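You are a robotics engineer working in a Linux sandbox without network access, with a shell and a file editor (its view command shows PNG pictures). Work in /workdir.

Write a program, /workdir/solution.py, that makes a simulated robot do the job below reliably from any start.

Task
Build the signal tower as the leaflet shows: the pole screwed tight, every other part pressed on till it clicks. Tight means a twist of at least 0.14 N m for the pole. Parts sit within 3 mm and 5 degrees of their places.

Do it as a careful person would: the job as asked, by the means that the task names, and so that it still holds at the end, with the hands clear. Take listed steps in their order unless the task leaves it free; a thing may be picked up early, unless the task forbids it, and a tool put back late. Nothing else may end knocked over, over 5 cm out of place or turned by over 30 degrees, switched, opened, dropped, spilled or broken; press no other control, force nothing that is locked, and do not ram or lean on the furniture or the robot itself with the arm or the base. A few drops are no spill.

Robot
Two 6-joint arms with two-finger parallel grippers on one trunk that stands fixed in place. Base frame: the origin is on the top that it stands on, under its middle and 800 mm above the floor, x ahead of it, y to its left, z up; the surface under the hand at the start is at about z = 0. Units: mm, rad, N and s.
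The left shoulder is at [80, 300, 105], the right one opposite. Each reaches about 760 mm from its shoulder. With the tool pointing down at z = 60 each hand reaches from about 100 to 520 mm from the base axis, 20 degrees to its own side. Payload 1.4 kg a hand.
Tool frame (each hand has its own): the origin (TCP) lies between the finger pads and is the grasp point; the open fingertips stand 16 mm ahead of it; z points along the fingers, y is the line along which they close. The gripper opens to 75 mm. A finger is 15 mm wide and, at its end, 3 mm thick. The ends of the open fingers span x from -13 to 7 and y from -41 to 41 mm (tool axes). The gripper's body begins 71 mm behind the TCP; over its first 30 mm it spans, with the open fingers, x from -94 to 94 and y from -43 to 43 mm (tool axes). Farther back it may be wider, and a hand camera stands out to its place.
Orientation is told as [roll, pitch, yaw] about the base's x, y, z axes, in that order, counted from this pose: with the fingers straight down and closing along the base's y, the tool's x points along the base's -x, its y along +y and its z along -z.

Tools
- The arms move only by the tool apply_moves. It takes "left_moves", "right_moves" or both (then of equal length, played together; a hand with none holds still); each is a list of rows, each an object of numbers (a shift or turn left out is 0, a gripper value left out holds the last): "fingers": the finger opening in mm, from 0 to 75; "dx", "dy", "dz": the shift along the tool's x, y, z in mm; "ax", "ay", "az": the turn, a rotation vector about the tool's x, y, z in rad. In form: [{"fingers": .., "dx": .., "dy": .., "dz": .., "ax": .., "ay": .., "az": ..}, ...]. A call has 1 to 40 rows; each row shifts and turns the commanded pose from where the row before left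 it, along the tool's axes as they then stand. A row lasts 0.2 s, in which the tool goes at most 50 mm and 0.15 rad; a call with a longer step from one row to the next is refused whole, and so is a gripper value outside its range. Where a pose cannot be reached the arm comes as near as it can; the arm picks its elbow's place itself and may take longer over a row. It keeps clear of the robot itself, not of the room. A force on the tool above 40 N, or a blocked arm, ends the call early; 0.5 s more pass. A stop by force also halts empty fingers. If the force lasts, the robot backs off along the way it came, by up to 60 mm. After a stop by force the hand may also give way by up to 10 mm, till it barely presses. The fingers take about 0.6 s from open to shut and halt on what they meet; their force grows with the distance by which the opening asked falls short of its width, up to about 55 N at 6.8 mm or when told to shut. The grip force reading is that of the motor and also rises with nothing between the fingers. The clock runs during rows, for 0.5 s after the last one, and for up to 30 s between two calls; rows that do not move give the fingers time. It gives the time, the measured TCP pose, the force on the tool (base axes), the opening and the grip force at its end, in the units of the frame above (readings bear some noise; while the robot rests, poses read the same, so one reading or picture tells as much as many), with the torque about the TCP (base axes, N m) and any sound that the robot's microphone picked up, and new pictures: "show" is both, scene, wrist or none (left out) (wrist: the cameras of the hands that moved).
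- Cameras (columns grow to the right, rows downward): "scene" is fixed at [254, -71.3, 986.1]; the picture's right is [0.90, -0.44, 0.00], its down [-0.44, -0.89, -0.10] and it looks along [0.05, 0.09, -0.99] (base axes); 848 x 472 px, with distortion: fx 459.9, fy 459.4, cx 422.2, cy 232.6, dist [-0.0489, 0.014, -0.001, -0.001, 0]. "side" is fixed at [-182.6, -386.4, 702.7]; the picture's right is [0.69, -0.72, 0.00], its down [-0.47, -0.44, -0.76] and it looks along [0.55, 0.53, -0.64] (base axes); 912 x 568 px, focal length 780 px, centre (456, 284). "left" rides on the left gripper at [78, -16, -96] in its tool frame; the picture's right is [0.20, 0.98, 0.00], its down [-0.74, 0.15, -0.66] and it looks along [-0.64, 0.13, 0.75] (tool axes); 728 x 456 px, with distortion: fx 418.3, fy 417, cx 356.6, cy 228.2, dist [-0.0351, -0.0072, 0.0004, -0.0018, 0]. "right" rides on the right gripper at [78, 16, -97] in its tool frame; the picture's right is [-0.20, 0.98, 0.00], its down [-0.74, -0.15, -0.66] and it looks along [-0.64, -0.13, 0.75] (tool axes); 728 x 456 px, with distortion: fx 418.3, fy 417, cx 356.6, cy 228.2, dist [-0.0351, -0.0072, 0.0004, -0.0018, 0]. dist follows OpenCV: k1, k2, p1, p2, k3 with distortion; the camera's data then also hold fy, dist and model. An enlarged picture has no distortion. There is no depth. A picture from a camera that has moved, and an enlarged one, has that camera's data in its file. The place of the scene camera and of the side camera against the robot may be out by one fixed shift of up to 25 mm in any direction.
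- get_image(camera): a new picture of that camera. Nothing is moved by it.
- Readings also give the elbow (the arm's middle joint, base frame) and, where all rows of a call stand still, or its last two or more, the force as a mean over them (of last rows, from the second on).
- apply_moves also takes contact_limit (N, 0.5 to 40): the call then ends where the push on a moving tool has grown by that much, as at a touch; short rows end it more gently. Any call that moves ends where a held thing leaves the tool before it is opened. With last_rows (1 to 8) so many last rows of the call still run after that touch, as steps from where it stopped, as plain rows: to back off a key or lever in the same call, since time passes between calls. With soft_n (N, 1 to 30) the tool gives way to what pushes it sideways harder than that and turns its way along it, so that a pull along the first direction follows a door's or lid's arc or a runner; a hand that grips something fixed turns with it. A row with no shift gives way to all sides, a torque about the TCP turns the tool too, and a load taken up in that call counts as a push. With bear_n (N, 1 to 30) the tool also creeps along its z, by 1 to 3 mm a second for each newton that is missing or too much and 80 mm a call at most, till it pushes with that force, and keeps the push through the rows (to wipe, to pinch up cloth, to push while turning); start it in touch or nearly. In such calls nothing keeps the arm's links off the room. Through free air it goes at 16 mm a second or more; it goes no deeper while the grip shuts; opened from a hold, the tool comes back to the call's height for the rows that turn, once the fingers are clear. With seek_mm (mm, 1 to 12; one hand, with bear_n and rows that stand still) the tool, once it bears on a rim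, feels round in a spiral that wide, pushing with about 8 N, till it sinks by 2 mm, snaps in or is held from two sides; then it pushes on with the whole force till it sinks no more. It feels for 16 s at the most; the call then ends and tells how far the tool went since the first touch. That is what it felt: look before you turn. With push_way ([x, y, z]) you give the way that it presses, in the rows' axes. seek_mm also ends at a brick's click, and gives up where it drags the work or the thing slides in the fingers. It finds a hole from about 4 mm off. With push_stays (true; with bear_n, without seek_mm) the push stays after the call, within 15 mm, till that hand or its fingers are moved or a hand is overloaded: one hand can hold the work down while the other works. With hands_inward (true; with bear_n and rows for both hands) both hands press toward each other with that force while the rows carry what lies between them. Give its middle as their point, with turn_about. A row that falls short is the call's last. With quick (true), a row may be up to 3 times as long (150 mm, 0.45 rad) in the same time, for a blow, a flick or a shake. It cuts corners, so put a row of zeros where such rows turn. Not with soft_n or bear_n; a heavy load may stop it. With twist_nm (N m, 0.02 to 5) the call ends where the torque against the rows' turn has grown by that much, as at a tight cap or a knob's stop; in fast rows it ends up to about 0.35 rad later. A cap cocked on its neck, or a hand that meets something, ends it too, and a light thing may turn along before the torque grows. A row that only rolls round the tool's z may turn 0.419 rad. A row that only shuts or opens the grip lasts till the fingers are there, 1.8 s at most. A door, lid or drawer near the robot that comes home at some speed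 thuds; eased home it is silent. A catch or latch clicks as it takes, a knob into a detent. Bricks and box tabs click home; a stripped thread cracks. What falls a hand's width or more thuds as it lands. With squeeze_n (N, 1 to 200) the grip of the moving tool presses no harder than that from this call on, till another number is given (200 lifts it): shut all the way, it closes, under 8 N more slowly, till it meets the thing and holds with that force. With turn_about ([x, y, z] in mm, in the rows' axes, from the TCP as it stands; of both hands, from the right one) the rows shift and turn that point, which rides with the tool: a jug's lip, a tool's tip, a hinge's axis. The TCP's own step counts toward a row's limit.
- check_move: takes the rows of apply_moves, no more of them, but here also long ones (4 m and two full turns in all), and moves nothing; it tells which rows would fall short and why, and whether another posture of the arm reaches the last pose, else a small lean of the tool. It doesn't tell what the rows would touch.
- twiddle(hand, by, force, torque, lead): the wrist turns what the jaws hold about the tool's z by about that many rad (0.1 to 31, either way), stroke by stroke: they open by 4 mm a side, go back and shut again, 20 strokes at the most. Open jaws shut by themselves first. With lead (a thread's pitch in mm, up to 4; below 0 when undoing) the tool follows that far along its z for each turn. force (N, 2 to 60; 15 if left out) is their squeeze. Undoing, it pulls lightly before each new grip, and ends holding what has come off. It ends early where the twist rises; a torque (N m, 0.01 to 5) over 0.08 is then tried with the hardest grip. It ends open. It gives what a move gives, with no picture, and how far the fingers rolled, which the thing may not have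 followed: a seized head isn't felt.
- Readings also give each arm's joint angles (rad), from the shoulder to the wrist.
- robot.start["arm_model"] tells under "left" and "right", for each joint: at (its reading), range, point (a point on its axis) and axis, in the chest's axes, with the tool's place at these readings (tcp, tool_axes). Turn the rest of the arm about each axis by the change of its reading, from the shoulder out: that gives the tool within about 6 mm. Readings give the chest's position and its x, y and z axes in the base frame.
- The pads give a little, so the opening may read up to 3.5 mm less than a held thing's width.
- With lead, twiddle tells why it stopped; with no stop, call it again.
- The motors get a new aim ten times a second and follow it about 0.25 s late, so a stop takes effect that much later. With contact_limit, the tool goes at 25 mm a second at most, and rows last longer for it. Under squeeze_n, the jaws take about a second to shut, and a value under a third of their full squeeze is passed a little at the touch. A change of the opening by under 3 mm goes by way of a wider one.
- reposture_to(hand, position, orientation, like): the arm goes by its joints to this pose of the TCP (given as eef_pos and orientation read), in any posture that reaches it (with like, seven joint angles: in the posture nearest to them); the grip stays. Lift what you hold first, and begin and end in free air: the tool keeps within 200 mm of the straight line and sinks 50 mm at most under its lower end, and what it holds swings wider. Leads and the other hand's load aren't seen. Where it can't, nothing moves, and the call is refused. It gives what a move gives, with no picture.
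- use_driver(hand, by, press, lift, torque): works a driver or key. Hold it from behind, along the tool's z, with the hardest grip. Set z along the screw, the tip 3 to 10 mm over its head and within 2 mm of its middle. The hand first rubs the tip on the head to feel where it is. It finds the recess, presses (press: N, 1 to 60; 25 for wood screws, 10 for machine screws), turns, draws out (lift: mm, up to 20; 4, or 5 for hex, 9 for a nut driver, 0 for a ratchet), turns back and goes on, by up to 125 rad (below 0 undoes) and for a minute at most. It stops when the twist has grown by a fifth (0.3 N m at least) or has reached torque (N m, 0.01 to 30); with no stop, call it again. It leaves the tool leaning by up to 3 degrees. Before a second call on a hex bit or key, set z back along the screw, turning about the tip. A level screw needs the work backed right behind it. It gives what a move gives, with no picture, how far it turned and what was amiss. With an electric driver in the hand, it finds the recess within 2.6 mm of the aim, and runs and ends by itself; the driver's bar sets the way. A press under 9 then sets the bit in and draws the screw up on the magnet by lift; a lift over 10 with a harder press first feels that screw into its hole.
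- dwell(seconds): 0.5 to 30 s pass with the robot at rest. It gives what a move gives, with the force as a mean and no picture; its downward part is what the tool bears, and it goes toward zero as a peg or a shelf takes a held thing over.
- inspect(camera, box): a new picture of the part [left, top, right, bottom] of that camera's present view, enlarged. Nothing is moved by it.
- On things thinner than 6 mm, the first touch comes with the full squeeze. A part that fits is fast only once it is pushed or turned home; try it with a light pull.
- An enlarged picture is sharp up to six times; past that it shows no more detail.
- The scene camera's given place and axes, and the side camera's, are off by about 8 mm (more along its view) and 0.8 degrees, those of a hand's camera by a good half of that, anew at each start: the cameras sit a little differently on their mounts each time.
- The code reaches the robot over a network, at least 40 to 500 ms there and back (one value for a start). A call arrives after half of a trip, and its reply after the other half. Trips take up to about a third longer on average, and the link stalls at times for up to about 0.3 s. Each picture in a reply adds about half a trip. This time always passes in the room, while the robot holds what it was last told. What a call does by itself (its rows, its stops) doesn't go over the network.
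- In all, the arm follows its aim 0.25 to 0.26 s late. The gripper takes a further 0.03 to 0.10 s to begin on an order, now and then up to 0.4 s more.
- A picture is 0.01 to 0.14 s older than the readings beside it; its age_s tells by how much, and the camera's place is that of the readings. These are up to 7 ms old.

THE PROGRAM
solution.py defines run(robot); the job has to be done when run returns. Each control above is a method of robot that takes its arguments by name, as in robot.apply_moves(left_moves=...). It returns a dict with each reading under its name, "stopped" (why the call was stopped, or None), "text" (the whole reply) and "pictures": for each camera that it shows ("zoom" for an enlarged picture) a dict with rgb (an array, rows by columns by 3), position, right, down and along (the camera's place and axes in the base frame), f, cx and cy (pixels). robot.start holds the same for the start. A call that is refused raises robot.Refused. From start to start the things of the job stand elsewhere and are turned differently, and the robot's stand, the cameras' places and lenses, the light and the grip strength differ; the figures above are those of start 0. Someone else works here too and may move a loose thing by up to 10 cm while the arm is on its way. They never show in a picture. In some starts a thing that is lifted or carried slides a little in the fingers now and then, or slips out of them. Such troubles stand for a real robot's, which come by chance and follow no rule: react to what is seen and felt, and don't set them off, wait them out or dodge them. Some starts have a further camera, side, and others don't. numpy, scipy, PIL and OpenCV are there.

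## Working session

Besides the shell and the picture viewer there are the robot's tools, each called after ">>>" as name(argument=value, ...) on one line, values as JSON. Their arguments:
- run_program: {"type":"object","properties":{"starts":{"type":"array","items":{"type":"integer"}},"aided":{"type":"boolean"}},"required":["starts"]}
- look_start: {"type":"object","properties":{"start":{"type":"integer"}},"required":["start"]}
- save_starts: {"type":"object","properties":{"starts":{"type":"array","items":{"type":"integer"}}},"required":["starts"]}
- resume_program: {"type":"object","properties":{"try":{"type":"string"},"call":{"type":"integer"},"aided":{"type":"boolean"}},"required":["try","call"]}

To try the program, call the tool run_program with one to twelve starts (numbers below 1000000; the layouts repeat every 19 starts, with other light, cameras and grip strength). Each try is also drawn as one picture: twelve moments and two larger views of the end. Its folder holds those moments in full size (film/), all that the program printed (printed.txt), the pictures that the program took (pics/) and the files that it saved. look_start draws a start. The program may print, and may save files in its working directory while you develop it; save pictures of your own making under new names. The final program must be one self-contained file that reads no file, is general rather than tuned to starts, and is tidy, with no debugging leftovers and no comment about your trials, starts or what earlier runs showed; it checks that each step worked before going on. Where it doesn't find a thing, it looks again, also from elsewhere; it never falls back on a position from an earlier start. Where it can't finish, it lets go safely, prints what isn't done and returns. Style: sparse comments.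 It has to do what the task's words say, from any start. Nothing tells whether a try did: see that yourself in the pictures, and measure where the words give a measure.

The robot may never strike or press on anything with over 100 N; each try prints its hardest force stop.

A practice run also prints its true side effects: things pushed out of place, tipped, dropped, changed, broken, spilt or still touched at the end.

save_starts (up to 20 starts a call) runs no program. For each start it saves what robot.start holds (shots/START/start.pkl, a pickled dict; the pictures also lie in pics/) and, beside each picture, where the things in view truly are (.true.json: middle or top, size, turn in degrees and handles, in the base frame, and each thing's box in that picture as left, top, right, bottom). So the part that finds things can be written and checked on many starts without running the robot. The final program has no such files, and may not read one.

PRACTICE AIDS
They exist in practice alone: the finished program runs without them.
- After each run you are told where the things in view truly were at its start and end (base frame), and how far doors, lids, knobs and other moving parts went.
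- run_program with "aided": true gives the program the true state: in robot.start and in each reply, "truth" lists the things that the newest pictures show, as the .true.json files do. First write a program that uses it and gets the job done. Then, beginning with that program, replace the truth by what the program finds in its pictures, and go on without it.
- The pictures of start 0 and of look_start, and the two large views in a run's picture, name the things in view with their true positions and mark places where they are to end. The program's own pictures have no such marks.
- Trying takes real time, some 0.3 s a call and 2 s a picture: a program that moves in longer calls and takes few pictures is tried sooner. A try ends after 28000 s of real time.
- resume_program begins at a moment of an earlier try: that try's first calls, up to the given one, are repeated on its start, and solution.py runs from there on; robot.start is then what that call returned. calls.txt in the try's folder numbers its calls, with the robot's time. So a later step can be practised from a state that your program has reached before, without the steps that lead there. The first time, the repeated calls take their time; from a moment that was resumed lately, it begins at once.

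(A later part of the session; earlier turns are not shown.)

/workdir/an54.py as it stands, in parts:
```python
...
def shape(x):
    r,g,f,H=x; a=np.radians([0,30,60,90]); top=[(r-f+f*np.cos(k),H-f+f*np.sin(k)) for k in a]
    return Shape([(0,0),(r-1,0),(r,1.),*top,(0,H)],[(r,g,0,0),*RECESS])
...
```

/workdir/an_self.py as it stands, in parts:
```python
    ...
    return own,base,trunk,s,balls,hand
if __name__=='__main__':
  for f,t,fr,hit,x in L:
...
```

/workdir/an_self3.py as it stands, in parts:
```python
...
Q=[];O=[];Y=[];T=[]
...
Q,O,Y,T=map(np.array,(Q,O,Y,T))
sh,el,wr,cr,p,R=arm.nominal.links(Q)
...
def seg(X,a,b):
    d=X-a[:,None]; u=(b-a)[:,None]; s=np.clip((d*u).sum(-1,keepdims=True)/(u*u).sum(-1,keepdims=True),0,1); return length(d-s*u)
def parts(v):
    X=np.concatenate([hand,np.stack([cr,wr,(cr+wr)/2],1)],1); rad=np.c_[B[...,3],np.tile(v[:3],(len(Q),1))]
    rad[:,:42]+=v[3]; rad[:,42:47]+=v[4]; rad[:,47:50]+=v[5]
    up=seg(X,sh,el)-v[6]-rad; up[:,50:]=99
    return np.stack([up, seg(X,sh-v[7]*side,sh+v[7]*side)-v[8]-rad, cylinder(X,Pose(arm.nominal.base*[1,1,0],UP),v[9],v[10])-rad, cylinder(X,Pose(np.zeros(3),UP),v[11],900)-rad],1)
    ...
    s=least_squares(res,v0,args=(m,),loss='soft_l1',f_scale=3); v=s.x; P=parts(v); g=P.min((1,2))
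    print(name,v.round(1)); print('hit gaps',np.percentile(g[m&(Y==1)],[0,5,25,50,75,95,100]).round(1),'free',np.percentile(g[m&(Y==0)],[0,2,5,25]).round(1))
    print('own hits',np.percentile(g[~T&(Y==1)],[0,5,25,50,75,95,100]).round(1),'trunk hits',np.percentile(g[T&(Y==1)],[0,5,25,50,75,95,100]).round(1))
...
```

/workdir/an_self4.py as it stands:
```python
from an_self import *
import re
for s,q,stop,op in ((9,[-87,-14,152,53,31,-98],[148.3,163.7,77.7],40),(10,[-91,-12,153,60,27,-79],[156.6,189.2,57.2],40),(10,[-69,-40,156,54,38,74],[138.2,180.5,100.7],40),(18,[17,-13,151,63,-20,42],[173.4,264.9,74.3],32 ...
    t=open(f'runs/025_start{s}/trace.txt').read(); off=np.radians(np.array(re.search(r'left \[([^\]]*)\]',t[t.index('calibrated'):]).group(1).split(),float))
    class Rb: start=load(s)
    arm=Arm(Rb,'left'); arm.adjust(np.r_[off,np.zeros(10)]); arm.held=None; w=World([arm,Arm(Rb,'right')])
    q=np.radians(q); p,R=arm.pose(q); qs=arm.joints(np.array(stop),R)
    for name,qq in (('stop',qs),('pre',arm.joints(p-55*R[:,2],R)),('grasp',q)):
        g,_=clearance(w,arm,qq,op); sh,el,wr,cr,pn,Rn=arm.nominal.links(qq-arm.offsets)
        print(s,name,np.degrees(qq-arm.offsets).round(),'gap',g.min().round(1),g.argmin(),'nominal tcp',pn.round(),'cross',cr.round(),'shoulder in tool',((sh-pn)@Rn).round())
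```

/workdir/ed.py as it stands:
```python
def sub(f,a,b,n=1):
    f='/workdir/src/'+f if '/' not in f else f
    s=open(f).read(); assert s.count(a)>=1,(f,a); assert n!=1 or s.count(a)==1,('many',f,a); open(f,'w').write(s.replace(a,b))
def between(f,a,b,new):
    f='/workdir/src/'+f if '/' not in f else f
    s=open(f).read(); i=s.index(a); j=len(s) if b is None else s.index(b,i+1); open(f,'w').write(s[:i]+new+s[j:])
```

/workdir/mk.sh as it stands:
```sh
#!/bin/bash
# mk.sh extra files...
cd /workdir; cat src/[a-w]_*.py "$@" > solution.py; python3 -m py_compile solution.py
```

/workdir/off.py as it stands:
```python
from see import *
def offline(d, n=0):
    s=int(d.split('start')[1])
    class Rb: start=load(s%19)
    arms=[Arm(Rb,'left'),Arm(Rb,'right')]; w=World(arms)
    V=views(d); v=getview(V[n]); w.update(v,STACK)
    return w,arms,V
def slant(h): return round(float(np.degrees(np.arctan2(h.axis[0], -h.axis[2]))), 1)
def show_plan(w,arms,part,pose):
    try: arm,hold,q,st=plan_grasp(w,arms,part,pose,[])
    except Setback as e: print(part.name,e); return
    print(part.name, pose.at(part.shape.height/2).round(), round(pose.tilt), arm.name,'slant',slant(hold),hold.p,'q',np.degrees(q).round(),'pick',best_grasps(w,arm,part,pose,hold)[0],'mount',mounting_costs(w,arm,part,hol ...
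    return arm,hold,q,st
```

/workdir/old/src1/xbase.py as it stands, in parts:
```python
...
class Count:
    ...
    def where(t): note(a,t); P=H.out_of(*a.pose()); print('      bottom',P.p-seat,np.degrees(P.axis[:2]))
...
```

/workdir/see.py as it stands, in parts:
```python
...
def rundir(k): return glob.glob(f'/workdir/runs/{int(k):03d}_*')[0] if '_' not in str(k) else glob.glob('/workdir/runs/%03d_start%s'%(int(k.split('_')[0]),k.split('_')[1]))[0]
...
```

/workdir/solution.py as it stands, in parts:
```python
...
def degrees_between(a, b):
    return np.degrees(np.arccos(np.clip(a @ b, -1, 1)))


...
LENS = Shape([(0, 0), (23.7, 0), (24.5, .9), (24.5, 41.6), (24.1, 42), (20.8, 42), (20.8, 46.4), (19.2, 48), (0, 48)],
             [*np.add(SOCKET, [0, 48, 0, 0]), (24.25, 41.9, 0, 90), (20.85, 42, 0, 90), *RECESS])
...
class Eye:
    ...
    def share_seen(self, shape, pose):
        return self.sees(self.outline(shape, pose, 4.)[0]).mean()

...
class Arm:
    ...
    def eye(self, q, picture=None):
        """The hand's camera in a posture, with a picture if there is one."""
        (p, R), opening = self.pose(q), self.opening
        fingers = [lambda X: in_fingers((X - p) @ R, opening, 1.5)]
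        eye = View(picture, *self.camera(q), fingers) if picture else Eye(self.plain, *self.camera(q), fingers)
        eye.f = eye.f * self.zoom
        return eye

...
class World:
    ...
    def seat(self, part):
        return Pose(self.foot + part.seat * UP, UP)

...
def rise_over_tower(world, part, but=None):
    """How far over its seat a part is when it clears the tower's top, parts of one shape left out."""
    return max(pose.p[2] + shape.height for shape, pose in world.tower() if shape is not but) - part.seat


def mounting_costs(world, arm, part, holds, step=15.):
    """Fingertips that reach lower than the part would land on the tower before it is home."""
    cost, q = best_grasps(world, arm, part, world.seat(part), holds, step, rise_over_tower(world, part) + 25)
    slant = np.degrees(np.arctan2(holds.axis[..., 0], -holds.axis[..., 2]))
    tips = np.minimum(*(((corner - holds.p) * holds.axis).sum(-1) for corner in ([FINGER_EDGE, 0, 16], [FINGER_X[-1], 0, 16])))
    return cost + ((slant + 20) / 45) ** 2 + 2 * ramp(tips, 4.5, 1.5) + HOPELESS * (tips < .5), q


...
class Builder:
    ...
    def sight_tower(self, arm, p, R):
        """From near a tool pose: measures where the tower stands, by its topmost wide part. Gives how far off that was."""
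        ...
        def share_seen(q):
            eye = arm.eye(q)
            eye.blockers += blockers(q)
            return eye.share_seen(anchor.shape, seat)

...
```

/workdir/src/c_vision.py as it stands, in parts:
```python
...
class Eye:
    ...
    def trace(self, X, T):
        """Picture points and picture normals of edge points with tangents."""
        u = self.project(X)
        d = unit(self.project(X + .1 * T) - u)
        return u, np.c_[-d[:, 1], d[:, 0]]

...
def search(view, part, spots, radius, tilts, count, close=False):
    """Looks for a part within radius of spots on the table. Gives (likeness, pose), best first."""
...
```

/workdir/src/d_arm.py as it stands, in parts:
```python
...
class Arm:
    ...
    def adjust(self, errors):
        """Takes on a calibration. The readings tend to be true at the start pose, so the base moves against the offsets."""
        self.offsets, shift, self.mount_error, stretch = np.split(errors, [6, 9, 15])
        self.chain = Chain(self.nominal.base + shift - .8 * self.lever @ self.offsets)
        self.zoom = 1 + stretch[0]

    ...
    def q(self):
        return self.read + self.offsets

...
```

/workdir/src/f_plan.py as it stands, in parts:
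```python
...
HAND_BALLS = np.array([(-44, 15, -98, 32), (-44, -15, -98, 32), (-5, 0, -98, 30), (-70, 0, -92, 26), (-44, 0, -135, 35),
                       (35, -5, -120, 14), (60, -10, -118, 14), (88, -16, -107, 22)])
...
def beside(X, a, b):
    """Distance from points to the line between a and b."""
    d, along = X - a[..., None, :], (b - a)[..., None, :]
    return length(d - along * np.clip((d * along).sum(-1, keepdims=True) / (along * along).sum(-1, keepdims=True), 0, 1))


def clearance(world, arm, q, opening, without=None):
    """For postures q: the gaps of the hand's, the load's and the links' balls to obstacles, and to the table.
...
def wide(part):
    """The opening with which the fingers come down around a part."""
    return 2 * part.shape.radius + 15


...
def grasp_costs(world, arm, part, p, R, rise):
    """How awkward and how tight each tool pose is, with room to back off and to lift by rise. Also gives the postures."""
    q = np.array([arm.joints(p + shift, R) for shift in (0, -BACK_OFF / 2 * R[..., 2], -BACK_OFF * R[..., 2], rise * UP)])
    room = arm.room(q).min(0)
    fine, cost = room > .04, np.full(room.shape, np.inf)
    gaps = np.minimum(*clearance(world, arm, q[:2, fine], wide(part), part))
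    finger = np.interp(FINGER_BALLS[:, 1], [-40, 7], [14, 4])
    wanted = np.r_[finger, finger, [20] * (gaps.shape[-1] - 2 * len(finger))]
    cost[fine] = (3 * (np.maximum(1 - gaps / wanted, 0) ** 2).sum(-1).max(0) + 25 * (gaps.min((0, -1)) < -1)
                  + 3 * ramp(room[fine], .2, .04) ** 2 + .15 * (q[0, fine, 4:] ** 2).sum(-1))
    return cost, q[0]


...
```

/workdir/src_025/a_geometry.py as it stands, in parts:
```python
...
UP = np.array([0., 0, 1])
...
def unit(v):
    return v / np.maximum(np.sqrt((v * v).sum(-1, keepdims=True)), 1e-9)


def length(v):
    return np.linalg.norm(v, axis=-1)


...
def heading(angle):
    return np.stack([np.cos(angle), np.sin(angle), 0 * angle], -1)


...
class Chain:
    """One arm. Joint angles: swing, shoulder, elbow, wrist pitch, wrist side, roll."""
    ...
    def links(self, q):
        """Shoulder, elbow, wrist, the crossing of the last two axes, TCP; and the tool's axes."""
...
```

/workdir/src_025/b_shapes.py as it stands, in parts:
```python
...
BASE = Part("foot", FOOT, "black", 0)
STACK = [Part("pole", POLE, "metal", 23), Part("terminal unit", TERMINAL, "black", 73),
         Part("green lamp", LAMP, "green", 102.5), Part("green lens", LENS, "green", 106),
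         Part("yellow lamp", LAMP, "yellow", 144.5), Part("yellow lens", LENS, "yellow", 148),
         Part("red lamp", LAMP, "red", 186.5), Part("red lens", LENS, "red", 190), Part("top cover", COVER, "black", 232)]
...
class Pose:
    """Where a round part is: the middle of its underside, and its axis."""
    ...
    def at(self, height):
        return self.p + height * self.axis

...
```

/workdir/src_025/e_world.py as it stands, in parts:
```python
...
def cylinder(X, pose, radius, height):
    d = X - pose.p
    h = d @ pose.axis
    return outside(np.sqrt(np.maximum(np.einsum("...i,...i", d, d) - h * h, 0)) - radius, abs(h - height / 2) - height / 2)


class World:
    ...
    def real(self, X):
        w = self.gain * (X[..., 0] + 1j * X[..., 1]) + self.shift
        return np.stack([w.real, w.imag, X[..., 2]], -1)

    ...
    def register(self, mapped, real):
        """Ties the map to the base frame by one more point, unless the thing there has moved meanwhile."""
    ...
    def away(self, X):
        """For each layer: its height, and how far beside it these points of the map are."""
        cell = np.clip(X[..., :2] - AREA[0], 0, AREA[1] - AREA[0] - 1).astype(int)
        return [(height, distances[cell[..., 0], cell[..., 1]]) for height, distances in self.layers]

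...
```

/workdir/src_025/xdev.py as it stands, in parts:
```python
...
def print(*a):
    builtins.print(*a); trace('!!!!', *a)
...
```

```bash
cd /workdir && export OMP_NUM_THREADS=1 OPENBLAS_NUM_THREADS=1 && cat > an_self5.py <<'E'
exec(open('an_self3.py').read().split('def parts')[0])
m=~T&~((Y==1)&(p[:,2]<22))
def parts(v,fixed):
    Bf=np.array([np.vstack([np.c_[x, s*((v[9] if fixed else o)/2+r), z, r] for s in (1,-1)]+[HAND_BALLS]) for o in O])
    hand=p[:,None]+Bf[...,:3]@np.swapaxes(R,-1,-2)
    X=np.concatenate([hand,cr[:,None]],1); rad=np.c_[Bf[...,3],np.tile(v[0],(len(Q),1))]
    rad[:,:42]+=v[1]; rad[:,42:47]+=v[2]; rad[:,47:50]+=v[3]
    up=seg(X,sh,el)-v[4]-rad; up[:,50:]=99
    c=sh+v[10]*UP+v[11]*heading(Q[:,0])+v[12]*side
    return np.stack([up, seg(X,c-v[5]*side,c+v[5]*side)-v[6]-rad, cylinder(X,Pose(arm.nominal.base*[1,1,0],UP),v[7],v[8])-rad],1)
v0=np.array([45,0,0,0,32,12,41,44,70,60.,0,0,0])
for fixed in (0,1):
    def res(v):
        g=parts(v,fixed).min((1,2)); return np.r_[np.where(Y==1,g+2,np.minimum(g,0))[m], (v-v0)*.1]
    s=least_squares(res,v0,loss='soft_l1',f_scale=3); v=s.x; P=parts(v,fixed); g=P.min((1,2))
    print(fixed,round(s.cost),v.round(1)); print('hit gaps',np.percentile(g[m&(Y==1)],[0,5,25,50,75,95,100]).round(1),'free',np.percentile(g[m&(Y==0)],[0,2,5,25]).round(1))
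    for o in (40,64): print(o,np.median(g[m&(Y==1)&(O==o)&(P.min(1).argmin(1)<42)]))
    for i in np.argsort(-g*(Y==1)*m)[:8]:
        a,b=np.unravel_index(P[i].argmin(),P[i].shape); print(O[i],np.degrees(Q[i]).round(),g[i].round(),a,b,'shoulder in tool',((sh[i]-p[i])@R[i]).round(),'tcp',p[i].round())
E
python an_self5.py
```

```text
0 1300 [ 41.9   2.9   4.6  -3.8  33.7   4.4  51.6  32.1  70.   60.   -8.5 -11.8  -1. ]
hit gaps [-13.  -10.1  -5.3  -1.8   1.7  12.6  27.5] free [-3.8 -1.   1.3  8.3]
40 -2.1240439470780075
64 -1.8023208558858022
40.0 [ -24.    9.  142.   79.  -52. -113.] 28.0 1 39 shoulder in tool [  27. -116.  -82.] tcp [ 95. 167.  35.]
64.0 [ -0.  -4. 161.  40.  53. -38.] 25.0 1 44 shoulder in tool [  32.  -83. -152.] tcp [138. 448.  31.]
64.0 [-25. -26. 153.  52. -27.  53.] 18.0 1 18 shoulder in tool [   4.  110. -111.] tcp [115. 156.  36.]
64.0 [-27.   5. 142.  65. -41.   5.] 17.0 0 49 shoulder in tool [ 78.  83. -82.] tcp [ 86. 163.  50.]
40.0 [-32. -12. 155.  56. -41.  50.] 17.0 1 42 shoulder in tool [ -10.  104. -117.] tcp [ 54. 147.  43.]
64.0 [ -33.  -44.  156.   58.  -50. -103.] 15.0 1 43 shoulder in tool [ -16. -100. -125.] tcp [116. 144.  48.]
64.0 [-31. -39. 161.  49. -49.  68.] 14.0 1 42 shoulder in tool [ -37.   98. -140.] tcp [ 69. 117.  80.]
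40.0 [-29.   5. 135.  72. -18. -37.] 12.0 0 49 shoulder in tool [ 90. -44. -31.] tcp [127. 231.  34.]
1 1508 [45.4  1.3  1.8 -4.3 33.7  4.7 49.5 32.6 70.  56.1 -4.5 -8.8 -2.2]
hit gaps [-17.5 -11.3  -5.9  -1.4   1.5  15.2  27. ] free [-3.8 -1.5  0.6  7.4]
40 -5.507851907065271
64 1.0116763753120512
64.0 [ -0.  -4. 161.  40.  53. -38.] 27.0 1 50 shoulder in tool [  32.  -83. -152.] tcp [138. 448.  31.]
64.0 [-25. -26. 153.  52. -27.  53.] 23.0 1 18 shoulder in tool [   4.  110. -111.] tcp [115. 156.  36.]
40.0 [ -24.    9.  142.   79.  -52. -113.] 21.0 1 39 shoulder in tool [  27. -116.  -82.] tcp [ 95. 167.  35.]
64.0 [-27.   5. 142.  65. -41.   5.] 18.0 0 49 shoulder in tool [ 78.  83. -82.] tcp [ 86. 163.  50.]
40.0 [-32. -12. 155.  56. -41.  50.] 17.0 1 18 shoulder in tool [ -10.  104. -117.] tcp [ 54. 147.  43.]
64.0 [-22.  -1. 138.  75. -18.  69.] 16.0 1 16 shoulder in tool [-46. 115. -32.] tcp [113. 181.  53.]
64.0 [ -33.  -44.  156.   58.  -50. -103.] 15.0 1 43 shoulder in tool [ -16. -100. -125.] tcp [116. 144.  48.]
64.0 [-31. -39. 161.  49. -49.  68.] 15.0 1 42 shoulder in tool [ -37.   98. -140.] tcp [ 69. 117.  80.]
```

```bash
cd /workdir && export OMP_NUM_THREADS=1 OPENBLAS_NUM_THREADS=1 && python - <<'E'
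from ed import *
between('f_plan.py', 'def beside(', 'def clearance(', '')
between('f_plan.py', '        X, radii = np.concatenate([hand, links]', '    return np.min(gaps + [world.gap', '''        X, radii = np.concatenate([hand, links], -2), np.r_[balls[:, 3], [45] * links.shape[-2]]
        d, upper = hand - shoulder[..., None, :], unit(elbow - shoulder)[..., None, :]
        own = np.minimum(length(d - upper * np.clip((d * upper).sum(-1, keepdims=True), 0, Chain.UPPER)) - 32,
                         length(d + 12 * heading(q[..., :1]) + 8 * UP) - np.where(balls[:, 0] > 50, 51, 58))
        gap = cylinder(X, *world.parked[-arm.side])
        gap[..., :len(balls)] = np.minimum(gap[..., :len(balls)], own)
        gaps.append(2 * (gap - radii))
''')
E
python an_self4.py | cut -c1-80; cat > an_plan3.py <<'E'
from off import *
import re
def calibrated(k):
    d=rundir(k); w,arms,V=offline(d); t=open(d+'/trace.txt').read(); t=t[t.index('calibrated'):]
    for a in arms: a.adjust(np.r_[np.radians(np.array(re.search(a.name+r' \[([^\]]*)\]',t).group(1).split(),float)),np.zeros(10)])
    foot=np.array(re.search(r'foot \[([^\]]*)\]',t).group(1).split(),float); w.register(w.leads[BASE][1].p,foot); w.foot=foot
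    return w,arms,V
if __name__=='__main__':
  for k,names in [a.split(':') for a in sys.argv[1:]]:
    w,arms,V=calibrated(k); print(k,'foot',w.foot.round())
    for n in names.split(','):
        part=STACK[int(n)]; w.built=[BASE]+STACK[:int(n)]
        if part in w.leads:
            pose=w.leads[part][1]; half=part.shape.height/2
            if pose.tilt>70:
                ax=unit(pose.axis*[1,1,0]); m=pose.at(half); on=w.away(m[None])[0][1][0]<0; m[2]=part.shape.radius+12*on; pose=Pose(m-half*ax,ax)
            show_plan(w,arms,part,Pose(w.real(pose.p),pose.axis))
E
(python an_plan3.py 25_9:0,5 25_10:0 25_12:4,6 > /tmp/a.txt &  python an_plan3.py 25_16:0,5,7 25_18:2 > /tmp/b.txt; wait); cat /tmp/a.txt /tmp/b.txt
```

```text
9 stop [-97. -17. 142.  77.  27. -85.] gap 2.5 41 nominal tcp [160. 188.  78.] c
9 pre [-97. -15. 142.  75.  27. -85.] gap 4.2 51 nominal tcp [159. 180.  74.] cr
9 grasp [-87. -14. 152.  57.  29. -96.] gap 30.1 51 nominal tcp [185. 190.  25.]
10 stop [-98. -12. 144.  71.  22. -70.] gap 3.6 51 nominal tcp [145. 196.  52.] 
10 pre [-100.  -12.  142.   75.   21.  -68.] gap -0.3 51 nominal tcp [140. 195. 
10 grasp [-91. -12. 153.  59.  24. -77.] gap 16.7 41 nominal tcp [166. 211.  19.
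10 stop [-88. -33. 135.  82.  36. 100.] gap 20.5 56 nominal tcp [127. 181.  99.]
10 pre [-87. -37. 145.  75.  36.  99.] gap 3.6 15 nominal tcp [128. 196.  64.] c
10 grasp [-69. -40. 156.  53.  35.  76.] gap 14.0 56 nominal tcp [164. 199.  22.
18 stop [ 25.  -9. 136.  76. -18.  34.] gap 25.9 15 nominal tcp [175. 271.  73.]
18 pre [ 23. -13. 139.  75. -19.  37.] gap 1.7 15 nominal tcp [162. 258.  71.] c
18 grasp [ 16. -13. 151.  61. -21.  43.] gap -2.9 18 nominal tcp [149. 234.  24.
25_9 foot [279.  17.   0.]
pole [179. 170.  12.] 90 left slant -60.0 [22.25  0.   25.5 ] q [-87. -14. 154.  51.  32. -99.] pick [2.11] mount [1.5] None
yellow lens [ 196. -122.   24.] 90 right slant 80.0 [-22.65   0.     8.99] q [ 52.  -7. 133.  44.   1.   5.] pick [0.] mount [inf] ('staging', array([212.  , 120.78,  24.5 ]), array([-0.5 , -0.87,  0.  ]))
25_10 foot [387.  25.   0.]
pole [173. 201.  12.] 90 left slant 50.0 [-21.45   0.    28.  ] q [-72. -40. 157.  54.  39.  76.] pick [1.17] mount [2.93] None
25_12 foot [388. 138.   0.]
yellow lamp [297. 346.  22.] 0 left slant -30.0 [10.5   0.   28.19] q [ 12. -24. 146.  29.  -3.  -5.] pick [0.] mount [0.11] None
red lamp [212. 283.  22.] 1 left slant -30.0 [10.5   0.   28.19] q [ 13. -31. 147.  61. -30. -86.] pick [0.44] mount [0.11] None
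25_16 foot [229.  39.   0.]
pole [137. 280.  12.] 90 left slant 100.0 [-39.42  -0.     4.9 ] q [-23. -16. 146.  65.  10.  25.] pick [34.89] mount [inf] ('staging', array([415.5 , 126.85,  12.35]), array([-0.5 , -0.87,  0.  ]))
yellow lens [ 151. -223.   24.] 90 left slant -120.0 [19.92  0.   -6.5 ] q [-77.  40.  76.  38. -21. -65.] pick [0.32] mount [inf] ('staging', array([412.  , 120.78,  24.5 ]), array([-0.5 , -0.87,  0.  ]))
red lens [454. -22.  24.] 90 right slant -80.0 [22.65  0.    8.99] q [ 46.  51.  57.  68. -17.  48.] pick [0.88] mount [1.83] None
25_18 foot [257. 107.   0.]
green lamp [148. 216.   8.] 90 left slant -60.0 [16.19  0.   22.  ] q [ 15. -10. 151.  61. -21.  42.] pick [3.58] mount [1.21] None
```

```bash
cd /workdir && export OMP_NUM_THREADS=1 OPENBLAS_NUM_THREADS=1 && python - <<'E'
from ed import *
sub('f_plan.py', 'clearance(world, arm, q[:2, fine], wide(part), part)', 'clearance(world, arm, q[:, fine], wide(part), part)')
E
time (python an_plan3.py 25_9:0,5 25_10:0 25_12:4,6 > /tmp/a.txt &  python an_plan3.py 25_16:0,5,7 25_18:2 > /tmp/b.txt; wait); cat /tmp/a.txt /tmp/b.txt
```

```text
25_9 foot [279.  17.   0.]
pole [179. 170.  12.] 90 left slant -60.0 [22.25  0.   25.5 ] q [-87. -14. 154.  51.  32. -99.] pick [2.11] mount [1.5] None
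yellow lens [ 196. -122.   24.] 90 right slant 80.0 [-22.65   0.     8.99] q [ 52.  -7. 133.  44.   1.   5.] pick [0.] mount [inf] ('staging', array([212.  , 120.78,  24.5 ]), array([-0.5 , -0.87,  0.  ]))
25_10 foot [387.  25.   0.]
pole [173. 201.  12.] 90 left slant 50.0 [-19.45   0.    29.5 ] q [-75. -20. 148.  59.  42.  80.] pick [1.94] mount [2.92] None
25_12 foot [388. 138.   0.]
yellow lamp [297. 346.  22.] 0 left slant -30.0 [10.5   0.   28.19] q [  9. -23. 145.  29.   7.  12.] pick [0.01] mount [0.11] None
red lamp [212. 283.  22.] 1 left slant -30.0 [10.5   0.   28.19] q [ 13. -31. 147.  61. -30. -86.] pick [0.44] mount [0.11] None
25_16 foot [229.  39.   0.]
pole [137. 280.  12.] 90 left slant 100.0 [-39.42  -0.     4.9 ] q [-23. -16. 146.  65.  10.  25.] pick [34.89] mount [inf] ('staging', array([415.5 , 126.85,  12.35]), array([-0.5 , -0.87,  0.  ]))
yellow lens [ 151. -223.   24.] 90 left slant -120.0 [19.92  0.   -6.5 ] q [-77.  40.  76.  38. -21. -65.] pick [0.32] mount [inf] ('staging', array([412.  , 120.78,  24.5 ]), array([-0.5 , -0.87,  0.  ]))
red lens [454. -22.  24.] 90 right slant -80.0 [22.65  0.    8.99] q [ 46.  51.  57.  68. -17.  48.] pick [0.88] mount [1.86] None
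25_18 foot [257. 107.   0.]
green lamp [148. 216.   8.] 90 left slant -60.0 [18.78  0.   23.5 ] q [ 16.  -9. 150.  61. -21.  42.] pick [4.89] mount [1.09] None
real	2m8.681s
user	3m37.107s
sys	0m3.734s
```

```bash
cd /workdir && export OMP_NUM_THREADS=1 OPENBLAS_NUM_THREADS=1 && ./mk.sh src/xdev.py && python -m pyflakes solution.py 2>&1 | head; grep -n "self.park\|\.park(" solution.py; cat > fake.py <<'E'
from an_plan3 import *
import time
w,arms,V=calibrated('25_16'); arm=arms[1]; part=STACK[7]; w.built=[BASE]+STACK[:7]; w.foot=np.array([232.,39,0])
e=V[97][4]; hold=Pose(*e['held'][1:]); arm.held=part,hold; arm.opening=48.5
b=Builder.__new__(Builder); b.world=w; b.arms=arms
class Stop(Exception): pass
def go(arm,q): 
    print(np.degrees(q).round(), arm.pose(q)[0]-P, degrees_between(arm.pose(q)[1][:,2],R[:,2])); eye=arm.eye(q); print(eye.share_seen(LENS,w.seat(STACK[5]))); raise Stop
b.go=go
cost,q=mounting_costs(w,arm,part,hold,5.); p,R=arm.pose(q[0]); P=p+(rise_over_tower(w,part)+20)*UP; print(np.degrees(q).round())
t=time.time()
try: b.sight_tower(arm,P,R)
except Stop: print(time.time()-t)
E
python fake.py
```

```text
python3.13: No module named pyflakes
641:        self.parked = np.array([self.side * 1.55, -.25, 1.75, .9, 0, 0])
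676:        return abs(self.read - self.parked).max() < .1
902:        self.parked = {arm.side: (Pose(shoulder, unit(elbow - shoulder)), 60, Chain.UPPER + 60)
[[ 74. -24. 128.   9. -23.  -9.]]
[ 83. -14.  98.  45. -26. -20.] [-49.93   2.73   0.  ] 14.323944878270618
0.7591240875912408
0.6874761581420898
```

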